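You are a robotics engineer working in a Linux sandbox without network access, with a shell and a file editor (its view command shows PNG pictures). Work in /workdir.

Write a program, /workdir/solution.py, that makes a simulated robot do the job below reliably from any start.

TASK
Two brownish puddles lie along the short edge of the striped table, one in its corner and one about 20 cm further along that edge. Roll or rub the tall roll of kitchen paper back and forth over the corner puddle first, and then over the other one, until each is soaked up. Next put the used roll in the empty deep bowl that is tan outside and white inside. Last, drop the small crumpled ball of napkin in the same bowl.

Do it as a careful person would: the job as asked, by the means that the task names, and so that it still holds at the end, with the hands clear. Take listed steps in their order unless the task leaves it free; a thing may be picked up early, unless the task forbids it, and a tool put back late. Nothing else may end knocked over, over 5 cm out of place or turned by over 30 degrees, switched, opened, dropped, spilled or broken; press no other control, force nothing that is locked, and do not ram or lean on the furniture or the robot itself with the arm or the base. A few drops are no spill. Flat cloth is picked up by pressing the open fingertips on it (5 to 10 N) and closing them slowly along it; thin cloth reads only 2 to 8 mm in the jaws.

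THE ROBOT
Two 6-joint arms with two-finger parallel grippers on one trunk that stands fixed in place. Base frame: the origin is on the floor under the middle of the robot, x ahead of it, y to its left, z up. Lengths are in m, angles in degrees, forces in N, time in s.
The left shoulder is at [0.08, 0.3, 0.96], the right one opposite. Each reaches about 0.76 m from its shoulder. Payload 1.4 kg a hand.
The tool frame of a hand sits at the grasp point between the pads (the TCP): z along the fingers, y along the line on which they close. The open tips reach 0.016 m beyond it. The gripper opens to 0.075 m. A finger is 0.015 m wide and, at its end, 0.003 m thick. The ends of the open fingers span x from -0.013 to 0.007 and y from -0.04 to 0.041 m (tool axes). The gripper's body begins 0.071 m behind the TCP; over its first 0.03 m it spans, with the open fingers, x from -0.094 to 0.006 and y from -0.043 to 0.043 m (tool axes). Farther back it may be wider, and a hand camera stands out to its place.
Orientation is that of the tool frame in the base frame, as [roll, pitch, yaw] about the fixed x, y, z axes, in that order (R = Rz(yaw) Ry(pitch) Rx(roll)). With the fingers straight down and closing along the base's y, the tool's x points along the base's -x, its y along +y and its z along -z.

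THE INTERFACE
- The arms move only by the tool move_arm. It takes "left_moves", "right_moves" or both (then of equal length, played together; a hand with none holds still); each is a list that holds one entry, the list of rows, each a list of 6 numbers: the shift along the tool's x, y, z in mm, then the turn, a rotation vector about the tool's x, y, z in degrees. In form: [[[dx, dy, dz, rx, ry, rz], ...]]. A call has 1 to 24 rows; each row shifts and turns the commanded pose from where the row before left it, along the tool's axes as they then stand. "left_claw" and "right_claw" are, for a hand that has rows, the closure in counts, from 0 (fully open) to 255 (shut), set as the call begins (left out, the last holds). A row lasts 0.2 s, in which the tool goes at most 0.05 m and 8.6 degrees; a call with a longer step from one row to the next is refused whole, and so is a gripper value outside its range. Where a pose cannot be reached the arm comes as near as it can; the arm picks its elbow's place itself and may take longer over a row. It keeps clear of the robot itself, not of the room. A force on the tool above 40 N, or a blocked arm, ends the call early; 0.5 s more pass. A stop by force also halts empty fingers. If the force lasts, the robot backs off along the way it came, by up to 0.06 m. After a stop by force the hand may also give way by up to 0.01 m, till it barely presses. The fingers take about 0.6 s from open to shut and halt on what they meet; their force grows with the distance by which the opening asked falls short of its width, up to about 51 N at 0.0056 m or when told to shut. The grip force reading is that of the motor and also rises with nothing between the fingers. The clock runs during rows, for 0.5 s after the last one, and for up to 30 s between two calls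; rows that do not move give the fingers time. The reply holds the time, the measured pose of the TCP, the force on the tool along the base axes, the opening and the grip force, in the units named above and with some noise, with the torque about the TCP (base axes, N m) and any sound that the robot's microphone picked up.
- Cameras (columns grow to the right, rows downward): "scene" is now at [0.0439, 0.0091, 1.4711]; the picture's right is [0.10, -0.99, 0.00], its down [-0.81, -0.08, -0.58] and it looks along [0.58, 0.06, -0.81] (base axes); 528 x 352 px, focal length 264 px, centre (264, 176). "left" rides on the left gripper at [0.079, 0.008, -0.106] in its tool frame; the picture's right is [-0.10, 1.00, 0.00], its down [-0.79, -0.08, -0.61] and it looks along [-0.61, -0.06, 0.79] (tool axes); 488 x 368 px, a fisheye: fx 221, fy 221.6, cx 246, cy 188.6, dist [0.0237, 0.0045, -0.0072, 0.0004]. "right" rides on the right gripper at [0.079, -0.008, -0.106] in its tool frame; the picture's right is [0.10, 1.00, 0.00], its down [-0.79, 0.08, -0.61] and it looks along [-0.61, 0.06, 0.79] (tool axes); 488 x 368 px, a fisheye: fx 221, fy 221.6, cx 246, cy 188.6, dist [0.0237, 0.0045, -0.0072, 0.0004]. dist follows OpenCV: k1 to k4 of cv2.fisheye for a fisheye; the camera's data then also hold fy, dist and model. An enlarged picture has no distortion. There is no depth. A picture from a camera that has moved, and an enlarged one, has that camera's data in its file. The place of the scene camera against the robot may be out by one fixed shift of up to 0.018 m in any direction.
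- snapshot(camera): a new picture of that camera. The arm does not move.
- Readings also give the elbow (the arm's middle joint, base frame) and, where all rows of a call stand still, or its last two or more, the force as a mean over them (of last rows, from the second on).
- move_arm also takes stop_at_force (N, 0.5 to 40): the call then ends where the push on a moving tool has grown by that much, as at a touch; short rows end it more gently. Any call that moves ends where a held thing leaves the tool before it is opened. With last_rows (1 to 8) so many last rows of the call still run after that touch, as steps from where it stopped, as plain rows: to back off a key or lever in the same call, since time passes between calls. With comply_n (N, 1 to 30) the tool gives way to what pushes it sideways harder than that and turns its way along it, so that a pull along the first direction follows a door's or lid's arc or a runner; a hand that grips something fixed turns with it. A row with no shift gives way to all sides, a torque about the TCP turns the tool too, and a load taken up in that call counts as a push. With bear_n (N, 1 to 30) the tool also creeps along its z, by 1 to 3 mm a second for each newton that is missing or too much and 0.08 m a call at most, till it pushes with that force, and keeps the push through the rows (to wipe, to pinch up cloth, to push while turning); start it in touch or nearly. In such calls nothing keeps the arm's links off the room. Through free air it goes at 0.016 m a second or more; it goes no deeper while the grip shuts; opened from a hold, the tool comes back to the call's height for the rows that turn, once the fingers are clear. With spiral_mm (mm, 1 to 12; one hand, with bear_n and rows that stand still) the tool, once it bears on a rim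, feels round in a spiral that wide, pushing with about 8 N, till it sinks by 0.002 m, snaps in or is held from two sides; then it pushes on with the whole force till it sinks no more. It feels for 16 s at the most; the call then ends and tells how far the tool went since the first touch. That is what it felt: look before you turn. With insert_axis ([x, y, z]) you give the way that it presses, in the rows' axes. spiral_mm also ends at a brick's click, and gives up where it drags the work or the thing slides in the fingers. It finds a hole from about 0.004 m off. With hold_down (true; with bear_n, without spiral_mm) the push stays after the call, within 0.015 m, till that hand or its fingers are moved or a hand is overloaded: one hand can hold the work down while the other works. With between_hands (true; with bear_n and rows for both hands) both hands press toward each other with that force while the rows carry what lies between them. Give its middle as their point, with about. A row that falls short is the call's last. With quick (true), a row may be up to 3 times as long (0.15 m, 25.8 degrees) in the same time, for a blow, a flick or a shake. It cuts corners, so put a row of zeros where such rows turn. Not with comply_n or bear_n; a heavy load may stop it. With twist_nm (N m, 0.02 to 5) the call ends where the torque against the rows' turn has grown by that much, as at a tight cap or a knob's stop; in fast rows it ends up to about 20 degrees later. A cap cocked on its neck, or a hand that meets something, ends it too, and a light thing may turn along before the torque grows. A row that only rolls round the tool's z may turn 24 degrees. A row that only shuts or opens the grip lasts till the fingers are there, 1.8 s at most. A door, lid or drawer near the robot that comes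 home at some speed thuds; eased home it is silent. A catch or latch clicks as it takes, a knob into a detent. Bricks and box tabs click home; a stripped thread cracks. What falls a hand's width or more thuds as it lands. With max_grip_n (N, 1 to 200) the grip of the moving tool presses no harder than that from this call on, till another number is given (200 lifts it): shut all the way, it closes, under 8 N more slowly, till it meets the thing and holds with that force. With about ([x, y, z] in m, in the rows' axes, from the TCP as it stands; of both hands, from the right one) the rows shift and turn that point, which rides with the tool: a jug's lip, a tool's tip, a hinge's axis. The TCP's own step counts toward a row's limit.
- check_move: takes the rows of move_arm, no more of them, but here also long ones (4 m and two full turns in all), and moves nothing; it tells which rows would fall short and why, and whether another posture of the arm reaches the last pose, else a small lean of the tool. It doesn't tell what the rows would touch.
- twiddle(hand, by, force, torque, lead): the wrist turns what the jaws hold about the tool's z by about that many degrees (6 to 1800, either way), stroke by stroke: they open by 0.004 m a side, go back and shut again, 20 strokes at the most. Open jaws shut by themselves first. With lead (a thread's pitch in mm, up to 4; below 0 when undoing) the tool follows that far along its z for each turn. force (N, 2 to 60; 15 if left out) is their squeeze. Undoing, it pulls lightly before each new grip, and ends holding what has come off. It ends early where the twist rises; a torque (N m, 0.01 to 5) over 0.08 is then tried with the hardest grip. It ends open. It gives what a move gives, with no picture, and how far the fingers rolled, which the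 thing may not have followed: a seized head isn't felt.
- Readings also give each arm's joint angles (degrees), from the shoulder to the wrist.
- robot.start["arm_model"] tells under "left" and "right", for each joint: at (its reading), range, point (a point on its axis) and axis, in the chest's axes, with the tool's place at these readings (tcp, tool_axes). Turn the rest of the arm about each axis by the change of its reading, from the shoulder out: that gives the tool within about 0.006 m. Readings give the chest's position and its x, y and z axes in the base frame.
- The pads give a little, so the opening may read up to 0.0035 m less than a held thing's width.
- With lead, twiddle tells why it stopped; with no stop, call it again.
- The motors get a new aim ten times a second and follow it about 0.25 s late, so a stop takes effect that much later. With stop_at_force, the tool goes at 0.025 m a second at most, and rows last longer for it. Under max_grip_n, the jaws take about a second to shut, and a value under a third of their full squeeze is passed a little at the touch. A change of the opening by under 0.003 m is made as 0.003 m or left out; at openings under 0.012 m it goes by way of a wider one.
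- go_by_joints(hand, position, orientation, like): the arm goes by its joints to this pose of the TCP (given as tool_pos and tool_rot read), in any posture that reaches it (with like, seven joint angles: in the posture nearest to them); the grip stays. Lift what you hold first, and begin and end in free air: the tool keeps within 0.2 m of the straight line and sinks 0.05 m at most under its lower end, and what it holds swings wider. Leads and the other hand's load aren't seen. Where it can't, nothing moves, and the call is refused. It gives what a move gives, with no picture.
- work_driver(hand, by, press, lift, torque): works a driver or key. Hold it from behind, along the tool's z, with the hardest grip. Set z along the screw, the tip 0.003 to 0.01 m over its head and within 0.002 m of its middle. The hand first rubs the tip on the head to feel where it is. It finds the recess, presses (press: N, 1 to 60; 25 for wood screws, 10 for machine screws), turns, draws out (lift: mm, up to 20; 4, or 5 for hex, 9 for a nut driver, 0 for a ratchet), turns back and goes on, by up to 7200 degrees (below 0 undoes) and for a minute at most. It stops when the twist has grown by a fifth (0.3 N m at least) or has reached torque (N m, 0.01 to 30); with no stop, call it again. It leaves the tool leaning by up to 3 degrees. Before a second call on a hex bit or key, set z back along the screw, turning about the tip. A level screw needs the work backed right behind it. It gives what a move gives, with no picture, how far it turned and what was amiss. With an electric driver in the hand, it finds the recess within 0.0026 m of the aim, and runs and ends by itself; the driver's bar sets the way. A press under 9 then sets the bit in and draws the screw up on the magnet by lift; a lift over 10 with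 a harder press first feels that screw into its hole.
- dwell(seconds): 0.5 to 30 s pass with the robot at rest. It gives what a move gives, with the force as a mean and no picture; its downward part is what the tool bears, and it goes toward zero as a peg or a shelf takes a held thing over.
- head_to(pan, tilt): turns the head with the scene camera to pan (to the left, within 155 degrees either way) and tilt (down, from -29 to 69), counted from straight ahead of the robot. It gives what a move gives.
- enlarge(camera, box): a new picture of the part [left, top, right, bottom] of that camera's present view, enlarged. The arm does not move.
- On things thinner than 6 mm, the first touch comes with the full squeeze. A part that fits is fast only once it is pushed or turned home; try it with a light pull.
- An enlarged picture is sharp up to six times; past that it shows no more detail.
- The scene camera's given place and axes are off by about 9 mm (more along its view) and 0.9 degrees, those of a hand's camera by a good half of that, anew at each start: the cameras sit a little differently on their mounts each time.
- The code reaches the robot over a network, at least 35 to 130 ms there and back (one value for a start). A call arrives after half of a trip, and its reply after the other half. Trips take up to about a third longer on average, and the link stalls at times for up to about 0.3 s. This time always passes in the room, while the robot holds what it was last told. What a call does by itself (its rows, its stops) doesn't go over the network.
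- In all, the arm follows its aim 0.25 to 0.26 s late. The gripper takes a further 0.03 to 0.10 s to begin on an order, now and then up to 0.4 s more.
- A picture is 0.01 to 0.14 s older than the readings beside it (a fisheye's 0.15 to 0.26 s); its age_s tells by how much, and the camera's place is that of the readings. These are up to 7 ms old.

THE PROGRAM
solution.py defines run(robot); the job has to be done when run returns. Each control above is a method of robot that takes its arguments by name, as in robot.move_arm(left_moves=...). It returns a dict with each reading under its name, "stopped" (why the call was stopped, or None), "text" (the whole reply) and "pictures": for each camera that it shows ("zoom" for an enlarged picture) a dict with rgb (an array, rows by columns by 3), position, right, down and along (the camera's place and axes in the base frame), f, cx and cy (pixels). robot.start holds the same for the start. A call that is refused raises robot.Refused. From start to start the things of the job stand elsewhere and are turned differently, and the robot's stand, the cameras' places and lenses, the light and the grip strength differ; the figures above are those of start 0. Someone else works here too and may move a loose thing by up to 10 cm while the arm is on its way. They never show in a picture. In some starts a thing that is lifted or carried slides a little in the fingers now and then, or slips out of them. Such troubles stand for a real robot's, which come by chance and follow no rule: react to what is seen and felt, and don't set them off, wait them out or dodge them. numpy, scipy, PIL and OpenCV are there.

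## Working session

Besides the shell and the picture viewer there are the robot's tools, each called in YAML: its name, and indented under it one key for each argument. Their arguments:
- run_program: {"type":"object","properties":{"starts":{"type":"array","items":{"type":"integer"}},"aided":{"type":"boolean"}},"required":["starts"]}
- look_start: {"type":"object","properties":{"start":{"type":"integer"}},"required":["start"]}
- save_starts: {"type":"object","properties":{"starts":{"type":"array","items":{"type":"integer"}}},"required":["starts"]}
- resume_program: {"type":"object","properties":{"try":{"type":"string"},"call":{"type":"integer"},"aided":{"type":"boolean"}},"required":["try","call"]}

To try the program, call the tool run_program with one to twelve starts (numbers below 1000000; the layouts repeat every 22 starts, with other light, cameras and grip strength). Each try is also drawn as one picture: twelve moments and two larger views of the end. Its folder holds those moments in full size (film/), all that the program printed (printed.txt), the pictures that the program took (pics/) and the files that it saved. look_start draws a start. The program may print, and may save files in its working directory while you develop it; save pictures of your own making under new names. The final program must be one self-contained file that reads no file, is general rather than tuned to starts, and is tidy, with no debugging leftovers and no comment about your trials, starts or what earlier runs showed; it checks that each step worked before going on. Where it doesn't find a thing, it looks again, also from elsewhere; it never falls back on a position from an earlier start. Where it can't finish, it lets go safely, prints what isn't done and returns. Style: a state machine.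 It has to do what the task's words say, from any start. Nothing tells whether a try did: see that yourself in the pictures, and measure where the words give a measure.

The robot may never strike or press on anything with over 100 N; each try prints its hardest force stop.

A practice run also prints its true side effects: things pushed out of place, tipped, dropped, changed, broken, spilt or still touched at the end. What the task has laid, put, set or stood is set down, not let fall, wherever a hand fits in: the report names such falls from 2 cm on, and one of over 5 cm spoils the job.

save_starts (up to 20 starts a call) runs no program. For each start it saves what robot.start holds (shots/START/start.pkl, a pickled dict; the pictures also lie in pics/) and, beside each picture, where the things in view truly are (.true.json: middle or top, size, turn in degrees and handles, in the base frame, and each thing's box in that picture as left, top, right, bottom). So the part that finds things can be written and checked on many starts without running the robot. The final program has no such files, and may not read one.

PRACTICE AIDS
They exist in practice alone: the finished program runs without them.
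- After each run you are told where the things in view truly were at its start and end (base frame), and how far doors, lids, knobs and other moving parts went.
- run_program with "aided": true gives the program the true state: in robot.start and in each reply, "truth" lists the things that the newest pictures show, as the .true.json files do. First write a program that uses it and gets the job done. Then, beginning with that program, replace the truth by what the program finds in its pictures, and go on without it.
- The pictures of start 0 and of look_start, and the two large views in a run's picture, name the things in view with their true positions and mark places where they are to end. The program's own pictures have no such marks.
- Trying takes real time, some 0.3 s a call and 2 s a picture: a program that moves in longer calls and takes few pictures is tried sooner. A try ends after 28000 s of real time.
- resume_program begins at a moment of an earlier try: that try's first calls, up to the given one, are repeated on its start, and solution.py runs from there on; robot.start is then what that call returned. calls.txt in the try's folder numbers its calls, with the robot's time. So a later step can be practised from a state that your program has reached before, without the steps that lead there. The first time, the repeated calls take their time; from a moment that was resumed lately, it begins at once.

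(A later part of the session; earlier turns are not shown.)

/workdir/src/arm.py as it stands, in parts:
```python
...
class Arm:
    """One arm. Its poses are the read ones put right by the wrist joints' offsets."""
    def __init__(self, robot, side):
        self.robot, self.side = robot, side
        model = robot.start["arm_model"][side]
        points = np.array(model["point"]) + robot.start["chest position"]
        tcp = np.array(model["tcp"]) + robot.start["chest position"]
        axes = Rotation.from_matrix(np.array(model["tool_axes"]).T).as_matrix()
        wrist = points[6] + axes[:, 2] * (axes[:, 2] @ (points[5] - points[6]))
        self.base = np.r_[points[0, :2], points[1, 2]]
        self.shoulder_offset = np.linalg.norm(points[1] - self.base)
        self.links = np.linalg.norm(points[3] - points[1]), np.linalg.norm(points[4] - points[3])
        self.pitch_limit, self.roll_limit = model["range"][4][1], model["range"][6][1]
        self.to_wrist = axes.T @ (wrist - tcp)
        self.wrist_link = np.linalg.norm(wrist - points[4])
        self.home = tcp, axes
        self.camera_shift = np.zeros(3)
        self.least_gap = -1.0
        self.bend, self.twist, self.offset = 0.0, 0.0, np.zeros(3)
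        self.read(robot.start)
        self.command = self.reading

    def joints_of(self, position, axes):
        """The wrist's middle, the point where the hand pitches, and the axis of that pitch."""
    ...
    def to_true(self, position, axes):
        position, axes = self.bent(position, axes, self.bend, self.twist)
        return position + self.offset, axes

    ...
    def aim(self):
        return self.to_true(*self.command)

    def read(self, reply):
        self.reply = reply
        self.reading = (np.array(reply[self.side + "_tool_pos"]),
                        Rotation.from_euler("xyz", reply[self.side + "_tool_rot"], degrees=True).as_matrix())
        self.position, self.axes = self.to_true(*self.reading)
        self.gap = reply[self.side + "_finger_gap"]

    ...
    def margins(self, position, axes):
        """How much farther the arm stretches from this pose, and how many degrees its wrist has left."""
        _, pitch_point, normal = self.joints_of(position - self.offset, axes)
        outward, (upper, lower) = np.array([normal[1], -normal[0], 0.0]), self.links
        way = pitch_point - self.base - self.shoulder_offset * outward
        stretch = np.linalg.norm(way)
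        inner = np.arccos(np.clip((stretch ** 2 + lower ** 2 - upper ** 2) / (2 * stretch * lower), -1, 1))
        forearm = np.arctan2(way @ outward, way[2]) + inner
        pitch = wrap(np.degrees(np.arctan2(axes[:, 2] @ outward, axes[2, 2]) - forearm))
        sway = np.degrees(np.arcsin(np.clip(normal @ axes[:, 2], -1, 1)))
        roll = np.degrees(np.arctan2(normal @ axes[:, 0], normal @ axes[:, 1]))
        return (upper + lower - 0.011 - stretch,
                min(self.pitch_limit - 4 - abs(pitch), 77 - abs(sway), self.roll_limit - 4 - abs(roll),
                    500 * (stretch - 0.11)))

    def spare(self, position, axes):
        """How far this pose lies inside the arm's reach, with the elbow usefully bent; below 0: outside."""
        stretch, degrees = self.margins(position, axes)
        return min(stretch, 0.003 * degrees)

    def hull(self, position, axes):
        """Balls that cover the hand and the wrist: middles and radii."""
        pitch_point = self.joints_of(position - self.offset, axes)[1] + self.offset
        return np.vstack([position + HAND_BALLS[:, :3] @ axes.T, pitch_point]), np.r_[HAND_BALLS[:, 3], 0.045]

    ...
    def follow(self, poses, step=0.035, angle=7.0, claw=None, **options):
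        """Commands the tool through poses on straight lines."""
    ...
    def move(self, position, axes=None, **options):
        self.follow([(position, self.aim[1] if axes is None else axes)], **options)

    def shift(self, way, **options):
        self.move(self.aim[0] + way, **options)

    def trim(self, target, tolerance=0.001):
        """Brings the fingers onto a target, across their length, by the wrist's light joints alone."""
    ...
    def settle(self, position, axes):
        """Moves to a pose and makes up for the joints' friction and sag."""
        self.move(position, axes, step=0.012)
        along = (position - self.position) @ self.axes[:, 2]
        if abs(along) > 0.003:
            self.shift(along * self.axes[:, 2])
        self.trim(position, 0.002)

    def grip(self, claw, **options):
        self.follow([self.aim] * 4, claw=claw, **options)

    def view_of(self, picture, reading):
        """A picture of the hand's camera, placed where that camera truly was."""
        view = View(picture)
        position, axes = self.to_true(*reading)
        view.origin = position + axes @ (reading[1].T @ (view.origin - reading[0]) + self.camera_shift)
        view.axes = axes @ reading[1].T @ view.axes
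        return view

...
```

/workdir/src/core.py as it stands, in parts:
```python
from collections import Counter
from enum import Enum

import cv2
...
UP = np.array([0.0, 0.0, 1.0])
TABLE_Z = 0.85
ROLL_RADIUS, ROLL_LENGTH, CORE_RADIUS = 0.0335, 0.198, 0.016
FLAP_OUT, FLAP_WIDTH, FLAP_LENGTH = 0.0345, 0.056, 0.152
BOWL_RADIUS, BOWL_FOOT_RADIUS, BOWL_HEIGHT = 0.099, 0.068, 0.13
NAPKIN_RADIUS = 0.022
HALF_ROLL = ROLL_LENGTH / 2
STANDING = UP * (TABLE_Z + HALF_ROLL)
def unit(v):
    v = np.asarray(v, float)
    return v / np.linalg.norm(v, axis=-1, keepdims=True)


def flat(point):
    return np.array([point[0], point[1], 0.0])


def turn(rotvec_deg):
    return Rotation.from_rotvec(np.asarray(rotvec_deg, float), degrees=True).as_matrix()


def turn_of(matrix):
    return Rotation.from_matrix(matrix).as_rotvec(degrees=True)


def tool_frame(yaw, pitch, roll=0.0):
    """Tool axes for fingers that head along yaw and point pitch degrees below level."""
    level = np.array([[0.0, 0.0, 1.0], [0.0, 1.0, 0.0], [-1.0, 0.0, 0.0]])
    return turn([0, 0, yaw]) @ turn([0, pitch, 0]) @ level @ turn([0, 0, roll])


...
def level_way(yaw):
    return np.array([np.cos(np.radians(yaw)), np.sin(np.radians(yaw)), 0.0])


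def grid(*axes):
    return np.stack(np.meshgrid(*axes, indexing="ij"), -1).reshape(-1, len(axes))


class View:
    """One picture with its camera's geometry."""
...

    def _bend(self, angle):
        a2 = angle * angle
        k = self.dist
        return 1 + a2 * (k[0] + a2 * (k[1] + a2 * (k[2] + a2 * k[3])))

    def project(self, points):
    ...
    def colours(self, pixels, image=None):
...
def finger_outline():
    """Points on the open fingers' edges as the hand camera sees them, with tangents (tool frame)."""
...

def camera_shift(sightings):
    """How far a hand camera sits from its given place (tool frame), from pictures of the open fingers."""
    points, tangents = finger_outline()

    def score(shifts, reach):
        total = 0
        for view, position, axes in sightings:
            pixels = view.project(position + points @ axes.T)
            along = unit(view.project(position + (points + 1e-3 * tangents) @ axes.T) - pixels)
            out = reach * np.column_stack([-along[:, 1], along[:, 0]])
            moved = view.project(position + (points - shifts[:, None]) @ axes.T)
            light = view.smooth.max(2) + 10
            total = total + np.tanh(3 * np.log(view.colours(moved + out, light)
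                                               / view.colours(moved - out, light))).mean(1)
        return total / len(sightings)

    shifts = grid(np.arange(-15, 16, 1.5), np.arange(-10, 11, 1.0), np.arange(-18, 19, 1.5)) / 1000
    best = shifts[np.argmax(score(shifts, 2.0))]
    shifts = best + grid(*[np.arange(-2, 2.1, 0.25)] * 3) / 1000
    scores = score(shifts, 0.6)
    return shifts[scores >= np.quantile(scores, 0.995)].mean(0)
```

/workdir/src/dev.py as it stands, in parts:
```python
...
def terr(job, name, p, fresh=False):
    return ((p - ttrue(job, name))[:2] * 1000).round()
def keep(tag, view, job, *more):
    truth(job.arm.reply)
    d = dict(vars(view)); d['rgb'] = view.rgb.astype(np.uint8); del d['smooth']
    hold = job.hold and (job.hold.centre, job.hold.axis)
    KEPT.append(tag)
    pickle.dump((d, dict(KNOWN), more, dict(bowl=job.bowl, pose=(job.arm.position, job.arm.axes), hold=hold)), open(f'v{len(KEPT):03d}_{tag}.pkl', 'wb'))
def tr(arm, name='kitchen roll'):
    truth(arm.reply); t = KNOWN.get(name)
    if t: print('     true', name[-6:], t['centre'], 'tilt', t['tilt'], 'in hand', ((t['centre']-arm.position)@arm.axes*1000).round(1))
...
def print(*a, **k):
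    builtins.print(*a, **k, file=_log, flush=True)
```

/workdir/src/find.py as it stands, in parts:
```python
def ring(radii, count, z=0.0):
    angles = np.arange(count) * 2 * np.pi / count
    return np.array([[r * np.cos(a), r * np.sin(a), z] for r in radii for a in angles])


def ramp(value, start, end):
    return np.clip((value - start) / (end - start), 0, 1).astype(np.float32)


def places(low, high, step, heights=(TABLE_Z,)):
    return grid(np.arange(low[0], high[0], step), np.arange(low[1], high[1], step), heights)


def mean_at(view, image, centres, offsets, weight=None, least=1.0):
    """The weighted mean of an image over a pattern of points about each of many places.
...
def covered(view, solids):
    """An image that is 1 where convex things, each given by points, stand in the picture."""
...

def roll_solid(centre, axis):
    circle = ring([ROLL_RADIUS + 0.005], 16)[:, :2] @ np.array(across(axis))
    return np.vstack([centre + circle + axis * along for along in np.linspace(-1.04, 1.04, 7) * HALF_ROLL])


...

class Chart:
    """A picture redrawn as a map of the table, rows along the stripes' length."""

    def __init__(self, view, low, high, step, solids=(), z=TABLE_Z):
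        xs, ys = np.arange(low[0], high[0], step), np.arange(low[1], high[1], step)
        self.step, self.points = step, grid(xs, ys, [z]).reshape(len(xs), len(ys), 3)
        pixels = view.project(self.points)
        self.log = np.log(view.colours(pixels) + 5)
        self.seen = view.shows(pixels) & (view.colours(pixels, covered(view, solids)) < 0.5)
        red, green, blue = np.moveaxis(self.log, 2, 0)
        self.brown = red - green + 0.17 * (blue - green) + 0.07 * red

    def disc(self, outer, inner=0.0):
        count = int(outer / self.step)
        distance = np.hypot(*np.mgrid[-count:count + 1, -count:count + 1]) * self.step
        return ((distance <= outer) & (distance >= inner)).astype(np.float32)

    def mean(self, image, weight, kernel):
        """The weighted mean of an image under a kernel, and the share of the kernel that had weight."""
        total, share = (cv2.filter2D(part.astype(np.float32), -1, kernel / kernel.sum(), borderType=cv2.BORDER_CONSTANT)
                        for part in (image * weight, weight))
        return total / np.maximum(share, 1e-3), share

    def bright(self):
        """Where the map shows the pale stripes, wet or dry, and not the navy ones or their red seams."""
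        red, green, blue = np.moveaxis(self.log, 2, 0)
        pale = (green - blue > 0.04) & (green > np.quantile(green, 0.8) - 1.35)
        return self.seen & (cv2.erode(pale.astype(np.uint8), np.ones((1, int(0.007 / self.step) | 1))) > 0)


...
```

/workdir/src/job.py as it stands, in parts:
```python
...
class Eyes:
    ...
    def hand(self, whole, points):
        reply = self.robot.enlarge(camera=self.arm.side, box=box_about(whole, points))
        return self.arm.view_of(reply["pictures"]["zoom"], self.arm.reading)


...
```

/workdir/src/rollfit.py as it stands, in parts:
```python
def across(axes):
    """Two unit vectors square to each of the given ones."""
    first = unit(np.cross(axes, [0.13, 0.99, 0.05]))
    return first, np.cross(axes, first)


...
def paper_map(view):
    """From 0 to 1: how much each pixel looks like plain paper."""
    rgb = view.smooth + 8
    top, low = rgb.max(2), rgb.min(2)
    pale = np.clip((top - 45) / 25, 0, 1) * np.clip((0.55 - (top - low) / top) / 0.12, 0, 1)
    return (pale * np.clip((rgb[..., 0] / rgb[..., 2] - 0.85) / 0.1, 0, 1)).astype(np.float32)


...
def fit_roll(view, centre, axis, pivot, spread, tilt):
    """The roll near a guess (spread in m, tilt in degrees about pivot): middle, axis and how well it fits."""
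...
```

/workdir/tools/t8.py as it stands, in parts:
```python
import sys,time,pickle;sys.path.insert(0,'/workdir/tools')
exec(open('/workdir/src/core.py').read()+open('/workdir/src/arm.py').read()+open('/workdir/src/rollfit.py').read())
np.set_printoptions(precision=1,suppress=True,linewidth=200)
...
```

View /workdir/view/m.png

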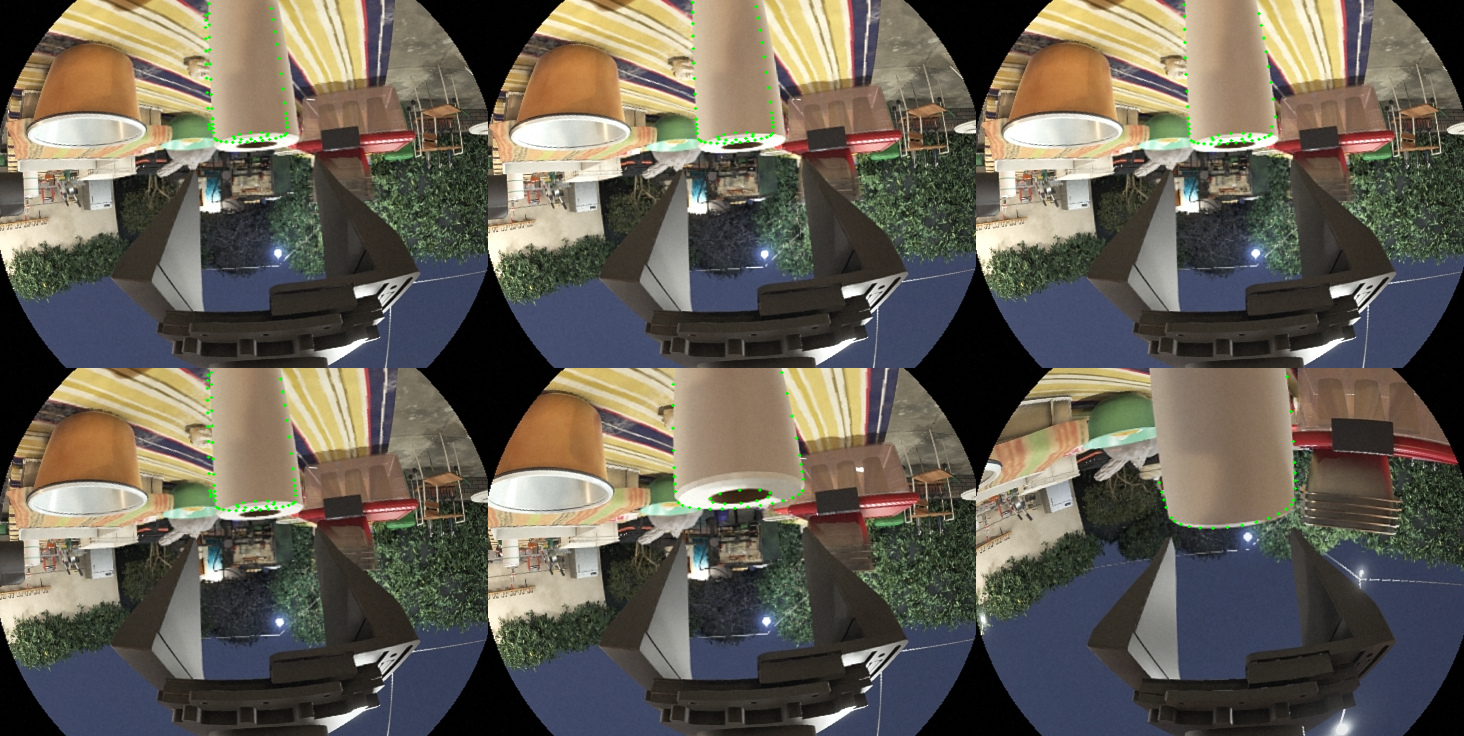

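```bash
cd /workdir && python3 - <<'E'
s=open('src/arm.py').read()
s=s.replace("""        self.pitch_limit, self.roll_limit = model["range"][4][1], model["range"][6][1]
""","""        self.roll_limit = model["range"][6][1]
        self.pitch_limit = (model["range"][4][1] - model["at"][4]
                            + np.degrees(np.arccos(unit(points[4] - points[3]) @ unit(wrist - points[4]))))
""")
s=s.replace('''        """How much farther the arm stretches from this pose, and how many degrees its wrist has left."""''',
'''        """How much farther the arm stretches from this pose, and the degrees left to pitch and to turn the wrist."""''')
s=s.replace('''        return (upper + lower - 0.011 - stretch,
                min(self.pitch_limit - 4 - abs(pitch), 77 - abs(sway), self.roll_limit - 4 - abs(roll),
                    500 * (stretch - 0.11)))
''','''        return (upper + lower - 0.011 - stretch, self.pitch_limit - 4 - pitch,
                min(pitch + 70, 77 - abs(sway), self.roll_limit - 4 - abs(roll), 500 * (stretch - 0.11)))
''')
s=s.replace('''        stretch, degrees = self.margins(position, axes)
        return min(stretch, 0.003 * degrees)
''','''        stretch, *degrees = self.margins(position, axes)
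        return min(stretch, 0.003 * min(degrees))

    def within_reach(self, position, axes):
        """The pose, drawn in or with the fingers raised as far as the arm needs."""
        for _ in range(60):
            stretch, pitch, _ = self.margins(position, axes)
            heading = self.heading(position)
            if pitch < 0:
                axes = turn(level_way(heading - 90)) @ axes
            elif stretch < 0.003:
                position = position - 0.004 * level_way(heading)
            else:
                break
        return position, axes
''')
s=s.replace('''        self.read(robot.start)
        self.command = self.reading
''','''        self.read(robot.start)
        self.command = self.reading
        self.camera = View(robot.start["pictures"][side]).seen_from(*self.reading)
''')
old=s[s.index("    def view_of(self"):]
new='''    def find_camera(self):
        """Finds where the hand's camera truly sits, from its picture of the open fingers."""
        self.camera_shift = camera_shift(self.camera)
        self.camera.origin += self.camera_shift

    def view_of(self, picture):
        """A picture that the hand's camera has just taken, placed where that camera truly is."""
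        view = View(picture).seen_from(*self.reading)
        view.origin += self.camera_shift
        return view.carried_to(self.position, self.axes)

    def look(self):
        self.follow([self.aim])
        return self.view_of(self.robot.snapshot(camera=self.side)["pictures"][self.side])
'''
s=s.replace(old,new)
open('src/arm.py','w').write(s)

s=open('src/core.py').read()
s=s.replace("from collections import Counter\n","from collections import Counter\nfrom copy import copy\n")
s=s.replace('''    def _bend(self, angle):''','''    def carried_to(self, position, axes):
        """This view, given in a frame, when that frame stands at a pose."""
        view = copy(self)
        view.origin, view.axes = position + axes @ self.origin, axes @ self.axes
        return view

    def seen_from(self, position, axes):
        """This view in the frame that stands at a pose."""
        return self.carried_to(-position @ axes, axes.T)

    def _bend(self, angle):''')
old=s[s.index("def camera_shift("):]
new='''def camera_shift(view):
    """How far a hand camera sits from its given place, from a view of the open fingers (both in the tool frame)."""
    points, tangents = finger_outline()
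    along = unit(view.project(points + 1e-3 * tangents) - view.project(points))
    out, light = np.column_stack([-along[:, 1], along[:, 0]]), view.smooth.max(2) + 10

    def score(shifts, reach):
        pixels = view.project(points - shifts[:, None])
        return np.tanh(3 * np.log(view.colours(pixels + reach * out, light)
                                  / view.colours(pixels - reach * out, light))).mean(1)

    shifts = grid(np.arange(-15, 16, 1.5), np.arange(-10, 11, 1.0), np.arange(-18, 19, 1.5)) / 1000
    shifts = shifts[np.argmax(score(shifts, 2.0))] + grid(*[np.arange(-2, 2.1, 0.25)] * 3) / 1000
    scores = score(shifts, 0.6)
    return shifts[scores >= np.quantile(scores, 0.995)].mean(0)
'''
s=s.replace(old,new)
s=s.replace("FLAP_OUT, FLAP_WIDTH, FLAP_LENGTH = 0.0345, 0.056, 0.152\n","FLAP_OUT, FLAP_WIDTH, FLAP_LENGTH = 0.0345, 0.056, 0.152\nFLAP_REACH = float(np.hypot(FLAP_OUT, FLAP_WIDTH))\n")
open('src/core.py','w').write(s)

s=open('src/find.py').read()
s=s.replace('''def roll_solid(centre, axis):
    circle = ring([ROLL_RADIUS + 0.005], 16)[:, :2] @ np.array(across(axis))''','''def roll_solid(centre, axis, radius=ROLL_RADIUS + 0.005):
    circle = ring([radius], 16)[:, :2] @ np.array(across(axis))''')
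s=s.replace('''class Chart:''','''def find_lying_roll(view, low, high, solids):
    """The likeliest middle and axis of a roll that lies on the table: a long patch of plain paper."""
    light = np.log(view.smooth[..., 2] + 10)
    slope = np.hypot(cv2.Sobel(light, -1, 1, 0), cv2.Sobel(light, -1, 0, 1)) / 8
    plain = paper_map(view) * ramp(slope, 0.06, 0.025) * (1 - covered(view, solids))
    centres, found = places(low, high, 0.008, [TABLE_Z + ROLL_RADIUS]), []
    patch = grid(np.linspace(-0.085, 0.085, 9), np.linspace(-0.02, 0.02, 5), [0])
    for yaw in range(0, 180, 9):
        score = mean_at(view, plain, centres, patch @ turn([0, 0, -yaw]))
        found.append((score.max(), centres[score >= score.max() - 0.02].mean(0), level_way(yaw)))
    fit, centre, axis = max(found, key=lambda entry: entry[0])
    return centre, axis, float(fit)


class Chart:''')
open('src/find.py','w').write(s)
E
cat > src/hands.py <<'E'


GRIP_PITCH, GRIP_DEPTH = 36, 0.017
PARKED = np.array([0.33, 0.42, 1.08]), tool_frame(25, 50)
# The clear part of the table, counted from the corner puddle, and the height of what stands around it.
CLEAR_LOW, CLEAR_HIGH, CLUTTER_HEIGHT = np.array([-0.09, -0.485]), np.array([0.43, 0.07]), 0.11


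def bowl_distance(points, bowl):
    """How far points lie from the bowl's wall."""
    local = np.stack([np.linalg.norm(points[..., :2] - bowl[:2], axis=-1) - BOWL_FOOT_RADIUS,
                      points[..., 2] - TABLE_Z], -1)
    wall = np.array([BOWL_RADIUS - BOWL_FOOT_RADIUS, BOWL_HEIGHT])
    return np.linalg.norm(local - np.clip(local @ wall / (wall @ wall), 0, 1)[..., None] * wall, axis=-1)


def rod_distance(points, centre, axis):
    """How far points lie from a roll's body."""
    along = (points - centre) @ axis
    aside = np.linalg.norm(points - centre - along[..., None] * axis, axis=-1) - ROLL_RADIUS
    beyond = np.abs(along) - HALF_ROLL
    return np.hypot(np.maximum(aside, 0), np.maximum(beyond, 0)) + np.minimum(np.maximum(aside, beyond), 0)


def roll_frame(yaw, lean=0.0, sway=0.0):
    """Axes of a roll whose top leans back, against yaw, and sways to the right."""
    return turn([0, 0, yaw]) @ turn([0, -lean, 0]) @ turn([sway, 0, 0])


def lowest_of(centre, axis):
    """The height of a roll's lowest edge above the table."""
    return centre[2] - abs(axis[2]) * HALF_ROLL - np.hypot(*axis[:2]) * ROLL_RADIUS - TABLE_Z


def grip_pose(end, frame, pitch, past):
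    """The pose that holds a roll's end, clear of its loose sheet, with the fingers' middle past its axis by so much.

    The frame's z points out of that end, and the fingers head along its x, pitched toward the roll's body."""
    angle = np.radians(pitch)
    return (end + frame @ [past, 0, 0.007 / np.cos(angle) - past * np.tan(angle) - GRIP_DEPTH],
            frame @ tool_frame(0, pitch))


def best_of(plans):
    """Of plans that each begin with their merit, the rest of the best one."""
    return max(plans, key=lambda plan: plan[0])[1:]


class Hold:
    """How the roll sits in the hand; its axis points to the held end."""

    def __init__(self, arm, centre, axis):
        self.centre, self.axis = (centre - arm.position) @ arm.axes, axis @ arm.axes

    @property
    def pitch(self):
        """The hand's pitch at which the roll hangs upright."""
        return np.degrees(np.arctan2(-self.axis[2], -self.axis[0]))

    @property
    def depth(self):
        """How far the fingers reach over the roll's end."""
        return self.centre @ self.axis + HALF_ROLL + 0.007 / np.cos(np.radians(min(abs(self.pitch), 60)))

    def roll(self, position, axes):
        return position + axes @ self.centre, axes @ self.axis

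    def pose(self, place, height, frame):
        """The hand's pose that brings the roll's foot over place, its lowest edge at this height above the table."""
        left = unit(np.array([0.0, 1.0, 0.0]) - self.axis * self.axis[1])
        axes = frame @ np.array([np.cross(left, self.axis), left, self.axis])
        foot = flat(place) + UP * (TABLE_Z + height + ROLL_RADIUS * np.hypot(*frame[:2, 2]))
        return foot - axes @ (self.centre - self.axis * HALF_ROLL), axes


class Handling:
    """The left arm's moves among the things on the table."""

    def __init__(self, robot):
        self.arm = Arm(robot, "left")
        self.bowl = self.napkin = self.roll = self.hold = self.puddles = None
        self.sightings = []

    @property
    def held(self):
        """The middle and axis of the roll in the hand."""
        return self.hold.roll(self.arm.position, self.arm.axes)

    def clearance(self, position, axes, ignore=()):
        """The least room between the hand, with the roll if it holds it, and the things around."""
        middles, radii = self.arm.hull(position, axes)
        room = [middles[:, 2] - radii - TABLE_Z + 0.012]
        if self.hold and "roll" not in ignore:
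            centre, axis = self.hold.roll(position, axes)
            middles = np.vstack([middles, centre + np.outer(np.linspace(-0.085, 0.085, 7), axis)])
            radii = np.r_[radii, [ROLL_RADIUS + 0.003] * 7]
        if self.roll is not None and "roll" not in ignore:
            room.append(rod_distance(middles, *self.roll) - radii)
        if self.bowl is not None:
            room.append(bowl_distance(middles, self.bowl) - radii)
        if self.napkin is not None and "napkin" not in ignore:
            room.append(np.linalg.norm(middles - self.napkin, axis=1) - radii - NAPKIN_RADIUS)
        if self.puddles is not None:
            x, y, z = (middles - self.puddles[0]).T
            room.append(np.maximum(np.minimum(CLEAR_HIGH[0] - x, y - CLEAR_LOW[1]), z - CLUTTER_HEIGHT) + 0.02 - radii)
        return np.concatenate(room).min()

    def path_room(self, poses):
        """The least room on the straight way through these poses; below 0 also where the arm doesn't reach."""
        room = 1.0
        for (a, a_axes), (b, b_axes) in zip(poses[:-1], poses[1:]):
            swing = turn_of(a_axes.T @ b_axes)
            for share in np.linspace(0, 1, 2 + int(np.linalg.norm(b - a) / 0.02 + np.linalg.norm(swing) / 8))[1:]:
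                pose = a + share * (b - a), a_axes @ turn(share * swing)
                room = min(room, self.clearance(*pose), 0.04 + 10 * self.arm.spare(*pose))
                if self.hold:
                    room = min(room, lowest_of(*self.hold.roll(*pose)))
        return room

    def travel(self, position, axes, step=0.025):
        """Goes to a pose by the plainest way that keeps clear of things."""
        arm = self.arm
        start, goal = arm.aim, arm.within_reach(position, axes)

        def drawn(pose, back, up):
            return arm.within_reach(pose[0] - back * level_way(arm.heading(pose[0])) + up * UP, pose[1])

        ways = [[goal]]
        for back, up in ((0, 0.04), (0.05, 0.02), (0.04, 0.08), (0.12, 0.05), (0.08, 0.15), (0.16, 0.15)):
            ways += [[drawn(goal, back, up), goal], [drawn(start, back, up), goal],
                     [drawn(start, back, up), drawn(goal, back, up), goal]]
        wanted = min(0.04, self.path_room([start, start]), self.path_room([goal, goal])) - 0.004
        rooms = []
        for way in ways:
            rooms.append(self.path_room([start] + way))
            if rooms[-1] >= wanted:
                break
        if max(rooms) < max(wanted, 0.01): print('  tight way', round(max(rooms), 3), round(wanted, 3))  # DEBUG
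        arm.follow(ways[int(np.argmax(rooms))], step=step)

    def rise(self, height, way=UP):
        arm = self.arm
        arm.move(*arm.within_reach(arm.position + height * way, arm.axes), step=0.012)

    def sink(self, depth, up=UP, step=0.004):
        """Moves the hand against up by depth; returns True as soon as it bears on something."""
        arm, stalled = self.arm, 0
        goal = arm.position @ up - depth
        while arm.position @ up > goal + 0.0015:
            before = arm.position
            arm.shift(-step * up)
            stalled = stalled + 1 if (before - arm.position) @ up < 0.45 * step else 0
            if stalled == 2:
                return True
        return False

    def close_on(self, least_gap, most_gap):
        """Shuts the fingers; whether they hold something of this width, which is watched from then on."""
        self.arm.grip(255)
        holds = least_gap < self.arm.gap < most_gap
        self.arm.least_gap = least_gap if holds else -1.0
        return holds

    def open_hand(self):
        self.hold, self.arm.least_gap = None, -1.0
        self.arm.grip(0)

    def calibrate(self, centre, axis):
        """Finds the wrist's offsets from sightings of the roll, which stands upright on the table."""
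        arm = self.arm
        self.sightings.append((arm.reading, (centre - arm.position) @ arm.axes, axis @ arm.axes))

        def misses(offsets):
            arm.calibrate(*offsets)
            found = []
            for reading, centre, axis in self.sightings:
                position, axes = arm.to_true(*reading)
                found += [((position + axes @ centre)[2] - STANDING[2]) / 0.002, *np.degrees(axes[:2] @ axis) / 1.5]
            return found

        arm.calibrate(*least_squares(misses, [arm.bend, arm.twist], loss="soft_l1").x)
        return arm.position + arm.axes @ self.sightings[-1][1]

    def study_roll(self):
        """Looks at the standing roll with the hand's camera; False if it isn't where it was thought to be."""
        arm = self.arm
        for distance, height, pitch in ((0.15, 0.07, 35), (0.11, 0.06, 27)):
            centre = self.roll[0]
            yaw = arm.heading(centre)
            distance = min(distance, np.linalg.norm((centre - arm.base)[:2]) - 0.28)
            self.travel(centre - distance * level_way(yaw) + height * UP, tool_frame(yaw, pitch), step=0.03)
            spread, tilt = (0.008, 2) if self.sightings else (0.02, 4)
            view = arm.look()
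            keep('study', view, self, centre, UP, arm.position, spread, tilt)  # DEBUG
            centre, axis, quality = fit_roll(view, centre, UP, arm.position, spread, tilt)
            print('  study', centre, np.degrees(axis[:2]), round(quality, 2))  # DEBUG
            if quality < 0.22:
                return False
            self.roll = self.calibrate(centre, axis), UP
        return True

    def plan_grip(self):
        """The steepest grip that the arm reaches on an end of the roll, as grip_pose takes it, or None."""
        (centre, axis), plans = self.roll, []
        for axis in [axis, -axis][:1 + (axis[2] < 0.3)]:
            end = centre + axis * HALF_ROLL
            outward = level_way(self.arm.heading(end))
            ahead = unit(outward - UP * (1 - axis[2]) - axis * (axis @ (outward - UP * (1 - axis[2]))))
            for aside, pitch, past in grid(np.arange(-60, 61, 12), np.arange(GRIP_PITCH, -31, -2), [0.002, -0.004]):
                frame = np.column_stack([ahead, np.cross(axis, ahead), axis]) @ turn([0, 0, aside])
                point, axes = grip_pose(end, frame, pitch, past)
                spare = min(self.arm.spare(point + rise * axis, axes) for rise in (0, 0.03))
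                if spare < -0.01:
                    continue
                room = min(self.clearance(point + rise * axis, axes, ["roll"]) for rise in (0, 0.04))
                merit = pitch - 0.3 * abs(aside) + 2000 * past + 8000 * (min(spare, 0.002) + min(room, 0.015))
                if room > 0.003:
                    plans.append((merit, end, frame, pitch, past))
        return best_of(plans) if plans else None

    def grasp_roll(self, end, frame, pitch, past):
        """Brings the open fingers over the roll's end under the hand camera's eye and shuts them."""
        arm, standing = self.arm, self.roll[1][2] == 1
        print('  plan', frame[:, 0], frame[:, 2], pitch, past)  # DEBUG
        point, axes = grip_pose(end, frame, pitch, past)
        self.travel(point + frame @ [-0.05, 0, 0.055], axes)
        for back, tilt in ((0.05, 6), (0.0, 3)):
            arm.settle(*arm.within_reach(point + frame @ [-back, 0, 0.04], axes))
            view, axis = arm.look(), frame[:, 2]
            keep('near', view, self, end - axis * HALF_ROLL, axis, end, 0.004, 1 if standing else tilt)  # DEBUG
            centre, axis, quality = fit_roll(view, end - axis * HALF_ROLL, axis, end, 0.004, 1 if standing else tilt)
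            end = centre + axis * HALF_ROLL
            print('  near', end, np.degrees(axis - frame[:, 2]), round(quality, 2))  # DEBUG
            if quality < 0.18:
                return False
            if not standing:
                frame = turn(np.degrees(np.cross(frame[:, 2], axis))) @ frame
            point, axes = grip_pose(end, frame, pitch, past)
        axis = frame[:, 2]
        arm.shift(point + 0.026 * axis - arm.position, step=0.008)
        arm.trim(point + 0.026 * axis)
        self.sink(0.013, axis)
        arm.trim(point + axis * ((arm.position - point) @ axis))
        self.sink((arm.position - point) @ axis, axis)
        print('  sunk', ((arm.position - point) @ frame * 1000).round(1)); tr(arm)  # DEBUG
        if (arm.position - point) @ axis > 0.009 or not self.close_on(0.035, 0.07):
            self.open_hand()
            self.rise(0.05, axis)
            return False
        self.hold, self.roll = Hold(arm, end - axis * HALF_ROLL, axis), None
        print('  hold', (self.hold.centre*1000).round(1), arm.gap)  # DEBUG
        return True

    def check_hold(self):
        """Sees with the hand's camera how the roll now sits in the fingers."""
        view = self.arm.look()
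        keep('hold', view, self, *self.held, self.arm.position, 0.003, 6)  # DEBUG
        centre, axis, quality = fit_roll(view, *self.held, self.arm.position, 0.003, 6)
        h = Hold(self.arm, centre, axis); print('  check hold', round(quality, 2), 'pitch', round(self.hold.pitch), round(h.pitch), 'depth', round(self.hold.depth*1000), round(h.depth*1000), 'err old', terr(self, 'kitchen roll', self.held[0]), 'new', terr(self, 'kitchen roll', centre))  # DEBUG

    def upright_over(self, place, height):
        return self.hold.pose(place, height, roll_frame(self.arm.heading(place)))

    def lift_roll(self, height=0.07):
        self.rise(height - lowest_of(*self.held))

    def touch_down(self, place):
        """Brings the held roll upright onto the table."""
        self.travel(*self.upright_over(place, 0.06))
        self.check_hold()
        self.arm.move(*self.upright_over(place, 0.022), step=0.01)
        return self.sink(0.05)

    def let_roll_go(self):
        self.arm.shift(0.004 * UP)
        self.roll = self.held
        self.open_hand()
        self.rise(0.065)

    def rub(self, tracks):
        """Rubs the roll's foot back and forth across the fingers, on tracks given by middle and half length."""
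        arm, first = self.arm, tracks[0][0]
        if self.touch_down(self.off_bowl(first)):
            frame, height = roll_frame(arm.heading(first)), lowest_of(*self.hold.roll(*arm.aim))
            print('  touched', round(lowest_of(*self.held), 4), round(height, 4))  # DEBUG
            for middle, half in tracks:
                ends = [middle + frame[:, 1] * half * side for side in (0, 1, -1, 1, -1, 0)]
                arm.follow([self.hold.pose(self.off_bowl(end), height, frame) for end in ends], step=0.012)
        self.lift_roll()

    def off_bowl(self, place):
        """The place, moved out to where an upright roll stays clear of the bowl."""
        way = flat(place - self.bowl)
        return place + unit(way) * max(0.0, BOWL_RADIUS + ROLL_RADIUS + 0.012 - np.linalg.norm(way))

    def plan_pinch(self, ball):
        """The room that the arm has to spare when it takes the ball, and its best pose for that."""
        plans, ignore = [], ["napkin", "roll"] if self.hold else ["napkin"]
        for aside, pitch in grid([0, -15, 15, -30, 30, -45, 45, -60], np.arange(42, 71, 4)):
            yaw = self.arm.heading(ball) + aside
            point, axes = flat(ball) - 0.005 * level_way(yaw) + UP * (TABLE_Z + 0.022), tool_frame(yaw, pitch)
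            poses = [(point + rise * UP, axes) for rise in (0.004, 0.04)]
            margin = min(min(self.arm.spare(*pose), self.clearance(*pose, ignore) - 0.006) for pose in poses)
            plans.append((min(margin, 0.012) + 2e-5 * (pitch - 0.5 * abs(aside)), margin, point, axes))
        return best_of(plans)

    def rake_pose(self, ball, pull, gap, aside):
        """The pose that sets the roll's foot behind the ball, as upright as the reach allows."""
        for lean in range(0, 55, 3):
            frame = roll_frame(self.arm.heading(ball) + aside, lean)
            axis = frame[:, 2]
            normal = unit(pull - UP * (pull @ axis) / axis[2])
            on_axis = ball - normal * (ROLL_RADIUS + NAPKIN_RADIUS + gap)
            foot = on_axis + axis * (TABLE_Z + 0.009 + ROLL_RADIUS * np.hypot(*axis[:2]) - on_axis[2]) / axis[2]
            position, axes = self.hold.pose(foot, 0.009, frame)
            if self.arm.spare(position + 0.03 * UP, axes) > 0.004:
                break
        position, axes = self.arm.within_reach(position, axes)
        while rod_distance(ball, *self.hold.roll(position, axes)) < NAPKIN_RADIUS - 0.004:
            position = position + 0.002 * UP
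        return position, axes

    def plan_rake(self):
        """The poses of the best short pull on the ball that keeps clear of the bowl, and where it leaves the ball."""
        ball, plans = self.napkin, []
        now = self.plan_pinch(ball)[0]
        for veer, length in grid([0, 20, 40, 60, 80], [0.035, 0.06]):
            pull = level_way(self.arm.heading(ball) + 180 - veer)
            after = ball + pull * length
            gain = min(self.plan_pinch(after)[0], 0.014) - now
            apart = min(np.linalg.norm(flat(after - self.bowl)), 0.2)
            for aside in (0, -15, -30, -45):
                poses = [self.rake_pose(ball + pull * length * share, pull, 0.014 * (share == 0), aside)
                         for share in np.linspace(0, 1, 4)]
                room = min(self.clearance(*pose, ["napkin"]) for pose in poses)
                perch = lowest_of(*self.hold.roll(*poses[0]))
                merit = min(room, 0.045) + 0.5 * gain + 0.3 * apart - 2 * perch + 2e-5 * (aside - veer) - 0.01 * length
                if room > 0.012 and gain > 0:
                    plans.append((merit, poses, after, (veer, length, aside, room, perch, gain)))
        if plans: print('  rake', np.round(best_of(plans)[2], 3))  # DEBUG
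        return best_of(plans)[:2] if plans else None

    def rake(self, poses, after):
        """Draws the ball nearer with the roll's foot."""
        arm, (position, axes) = self.arm, poses[0]
        self.travel(position + 0.06 * UP, axes)
        self.check_hold()  # DEBUG
        arm.settle(position + 0.03 * UP, axes)
        arm.shift(-0.02 * UP, step=0.008)
        arm.trim(position)
        for (old, old_axes), (new, new_axes) in zip(poses[:-1], poses[1:]):
            arm.move(arm.aim[0] + new - old, new_axes @ old_axes.T @ arm.aim[1], step=0.006, angle=3)
            arm.trim(new, 0.003)
        self.napkin = after
        self.lift_roll(0.075)

    def bowl_way(self):
        """Poses that lead the roll from above the rim to just above the bowl's floor, leaning as it will rest."""
        yaw, poses = self.arm.heading(self.bowl), []
        for height, short in ((0.16, 0.02), (0.09, 0.015), (0.024, 0.022)):
            for lean in range(20, 50, 2):
                frame = roll_frame(yaw, lean, 14)
                pose = self.hold.pose(self.bowl - short * unit(flat(frame[:, 2])), height, frame)
                if self.arm.spare(*pose) > 0.006:
                    break
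            poses.append(pose)
        return poses

    def pinch_napkin(self):
        """From above the ball, lowers the fingers round it and shuts them."""
        arm = self.arm
        _, point, axes = self.plan_pinch(self.napkin)
        arm.settle(*arm.within_reach(point + 0.04 * UP, axes))
        arm.shift(-0.018 * UP, step=0.008)
        if self.sink(arm.position[2] - point[2]):
            point = flat(point) + UP * arm.position[2]
        arm.trim(point, 0.002)
        tr(arm, 'crumpled napkin')  # DEBUG
        pinched = self.close_on(0.006, 0.06)
        if pinched:
            self.napkin = None
        else:
            self.open_hand()
        self.rise(0.08)
        return pinched

    def drop_pose(self):
        """The pose from which the ball falls into the freest part of the bowl."""
        plans = []
        for spot in self.bowl + ring([0.03, 0.05], 12):
            free = min(rod_distance(spot + np.outer([0.06, 0.1, 0.14], UP), *self.roll).min(), 0.06)
            for height, pitch in grid([0.17, 0.2, 0.23], np.arange(0, 51, 10)):
                point, axes = spot + height * UP, tool_frame(self.arm.heading(spot), pitch)
                room, spare = self.clearance(point, axes), self.arm.spare(point, axes)
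                merit = 10 * min(spare, 0.004) + 3 * min(room, 0.015) + min(room, 0.04) + free - 0.1 * height
                plans.append((merit, point, axes))
        return best_of(plans)
E
```

```text
(no output)
```

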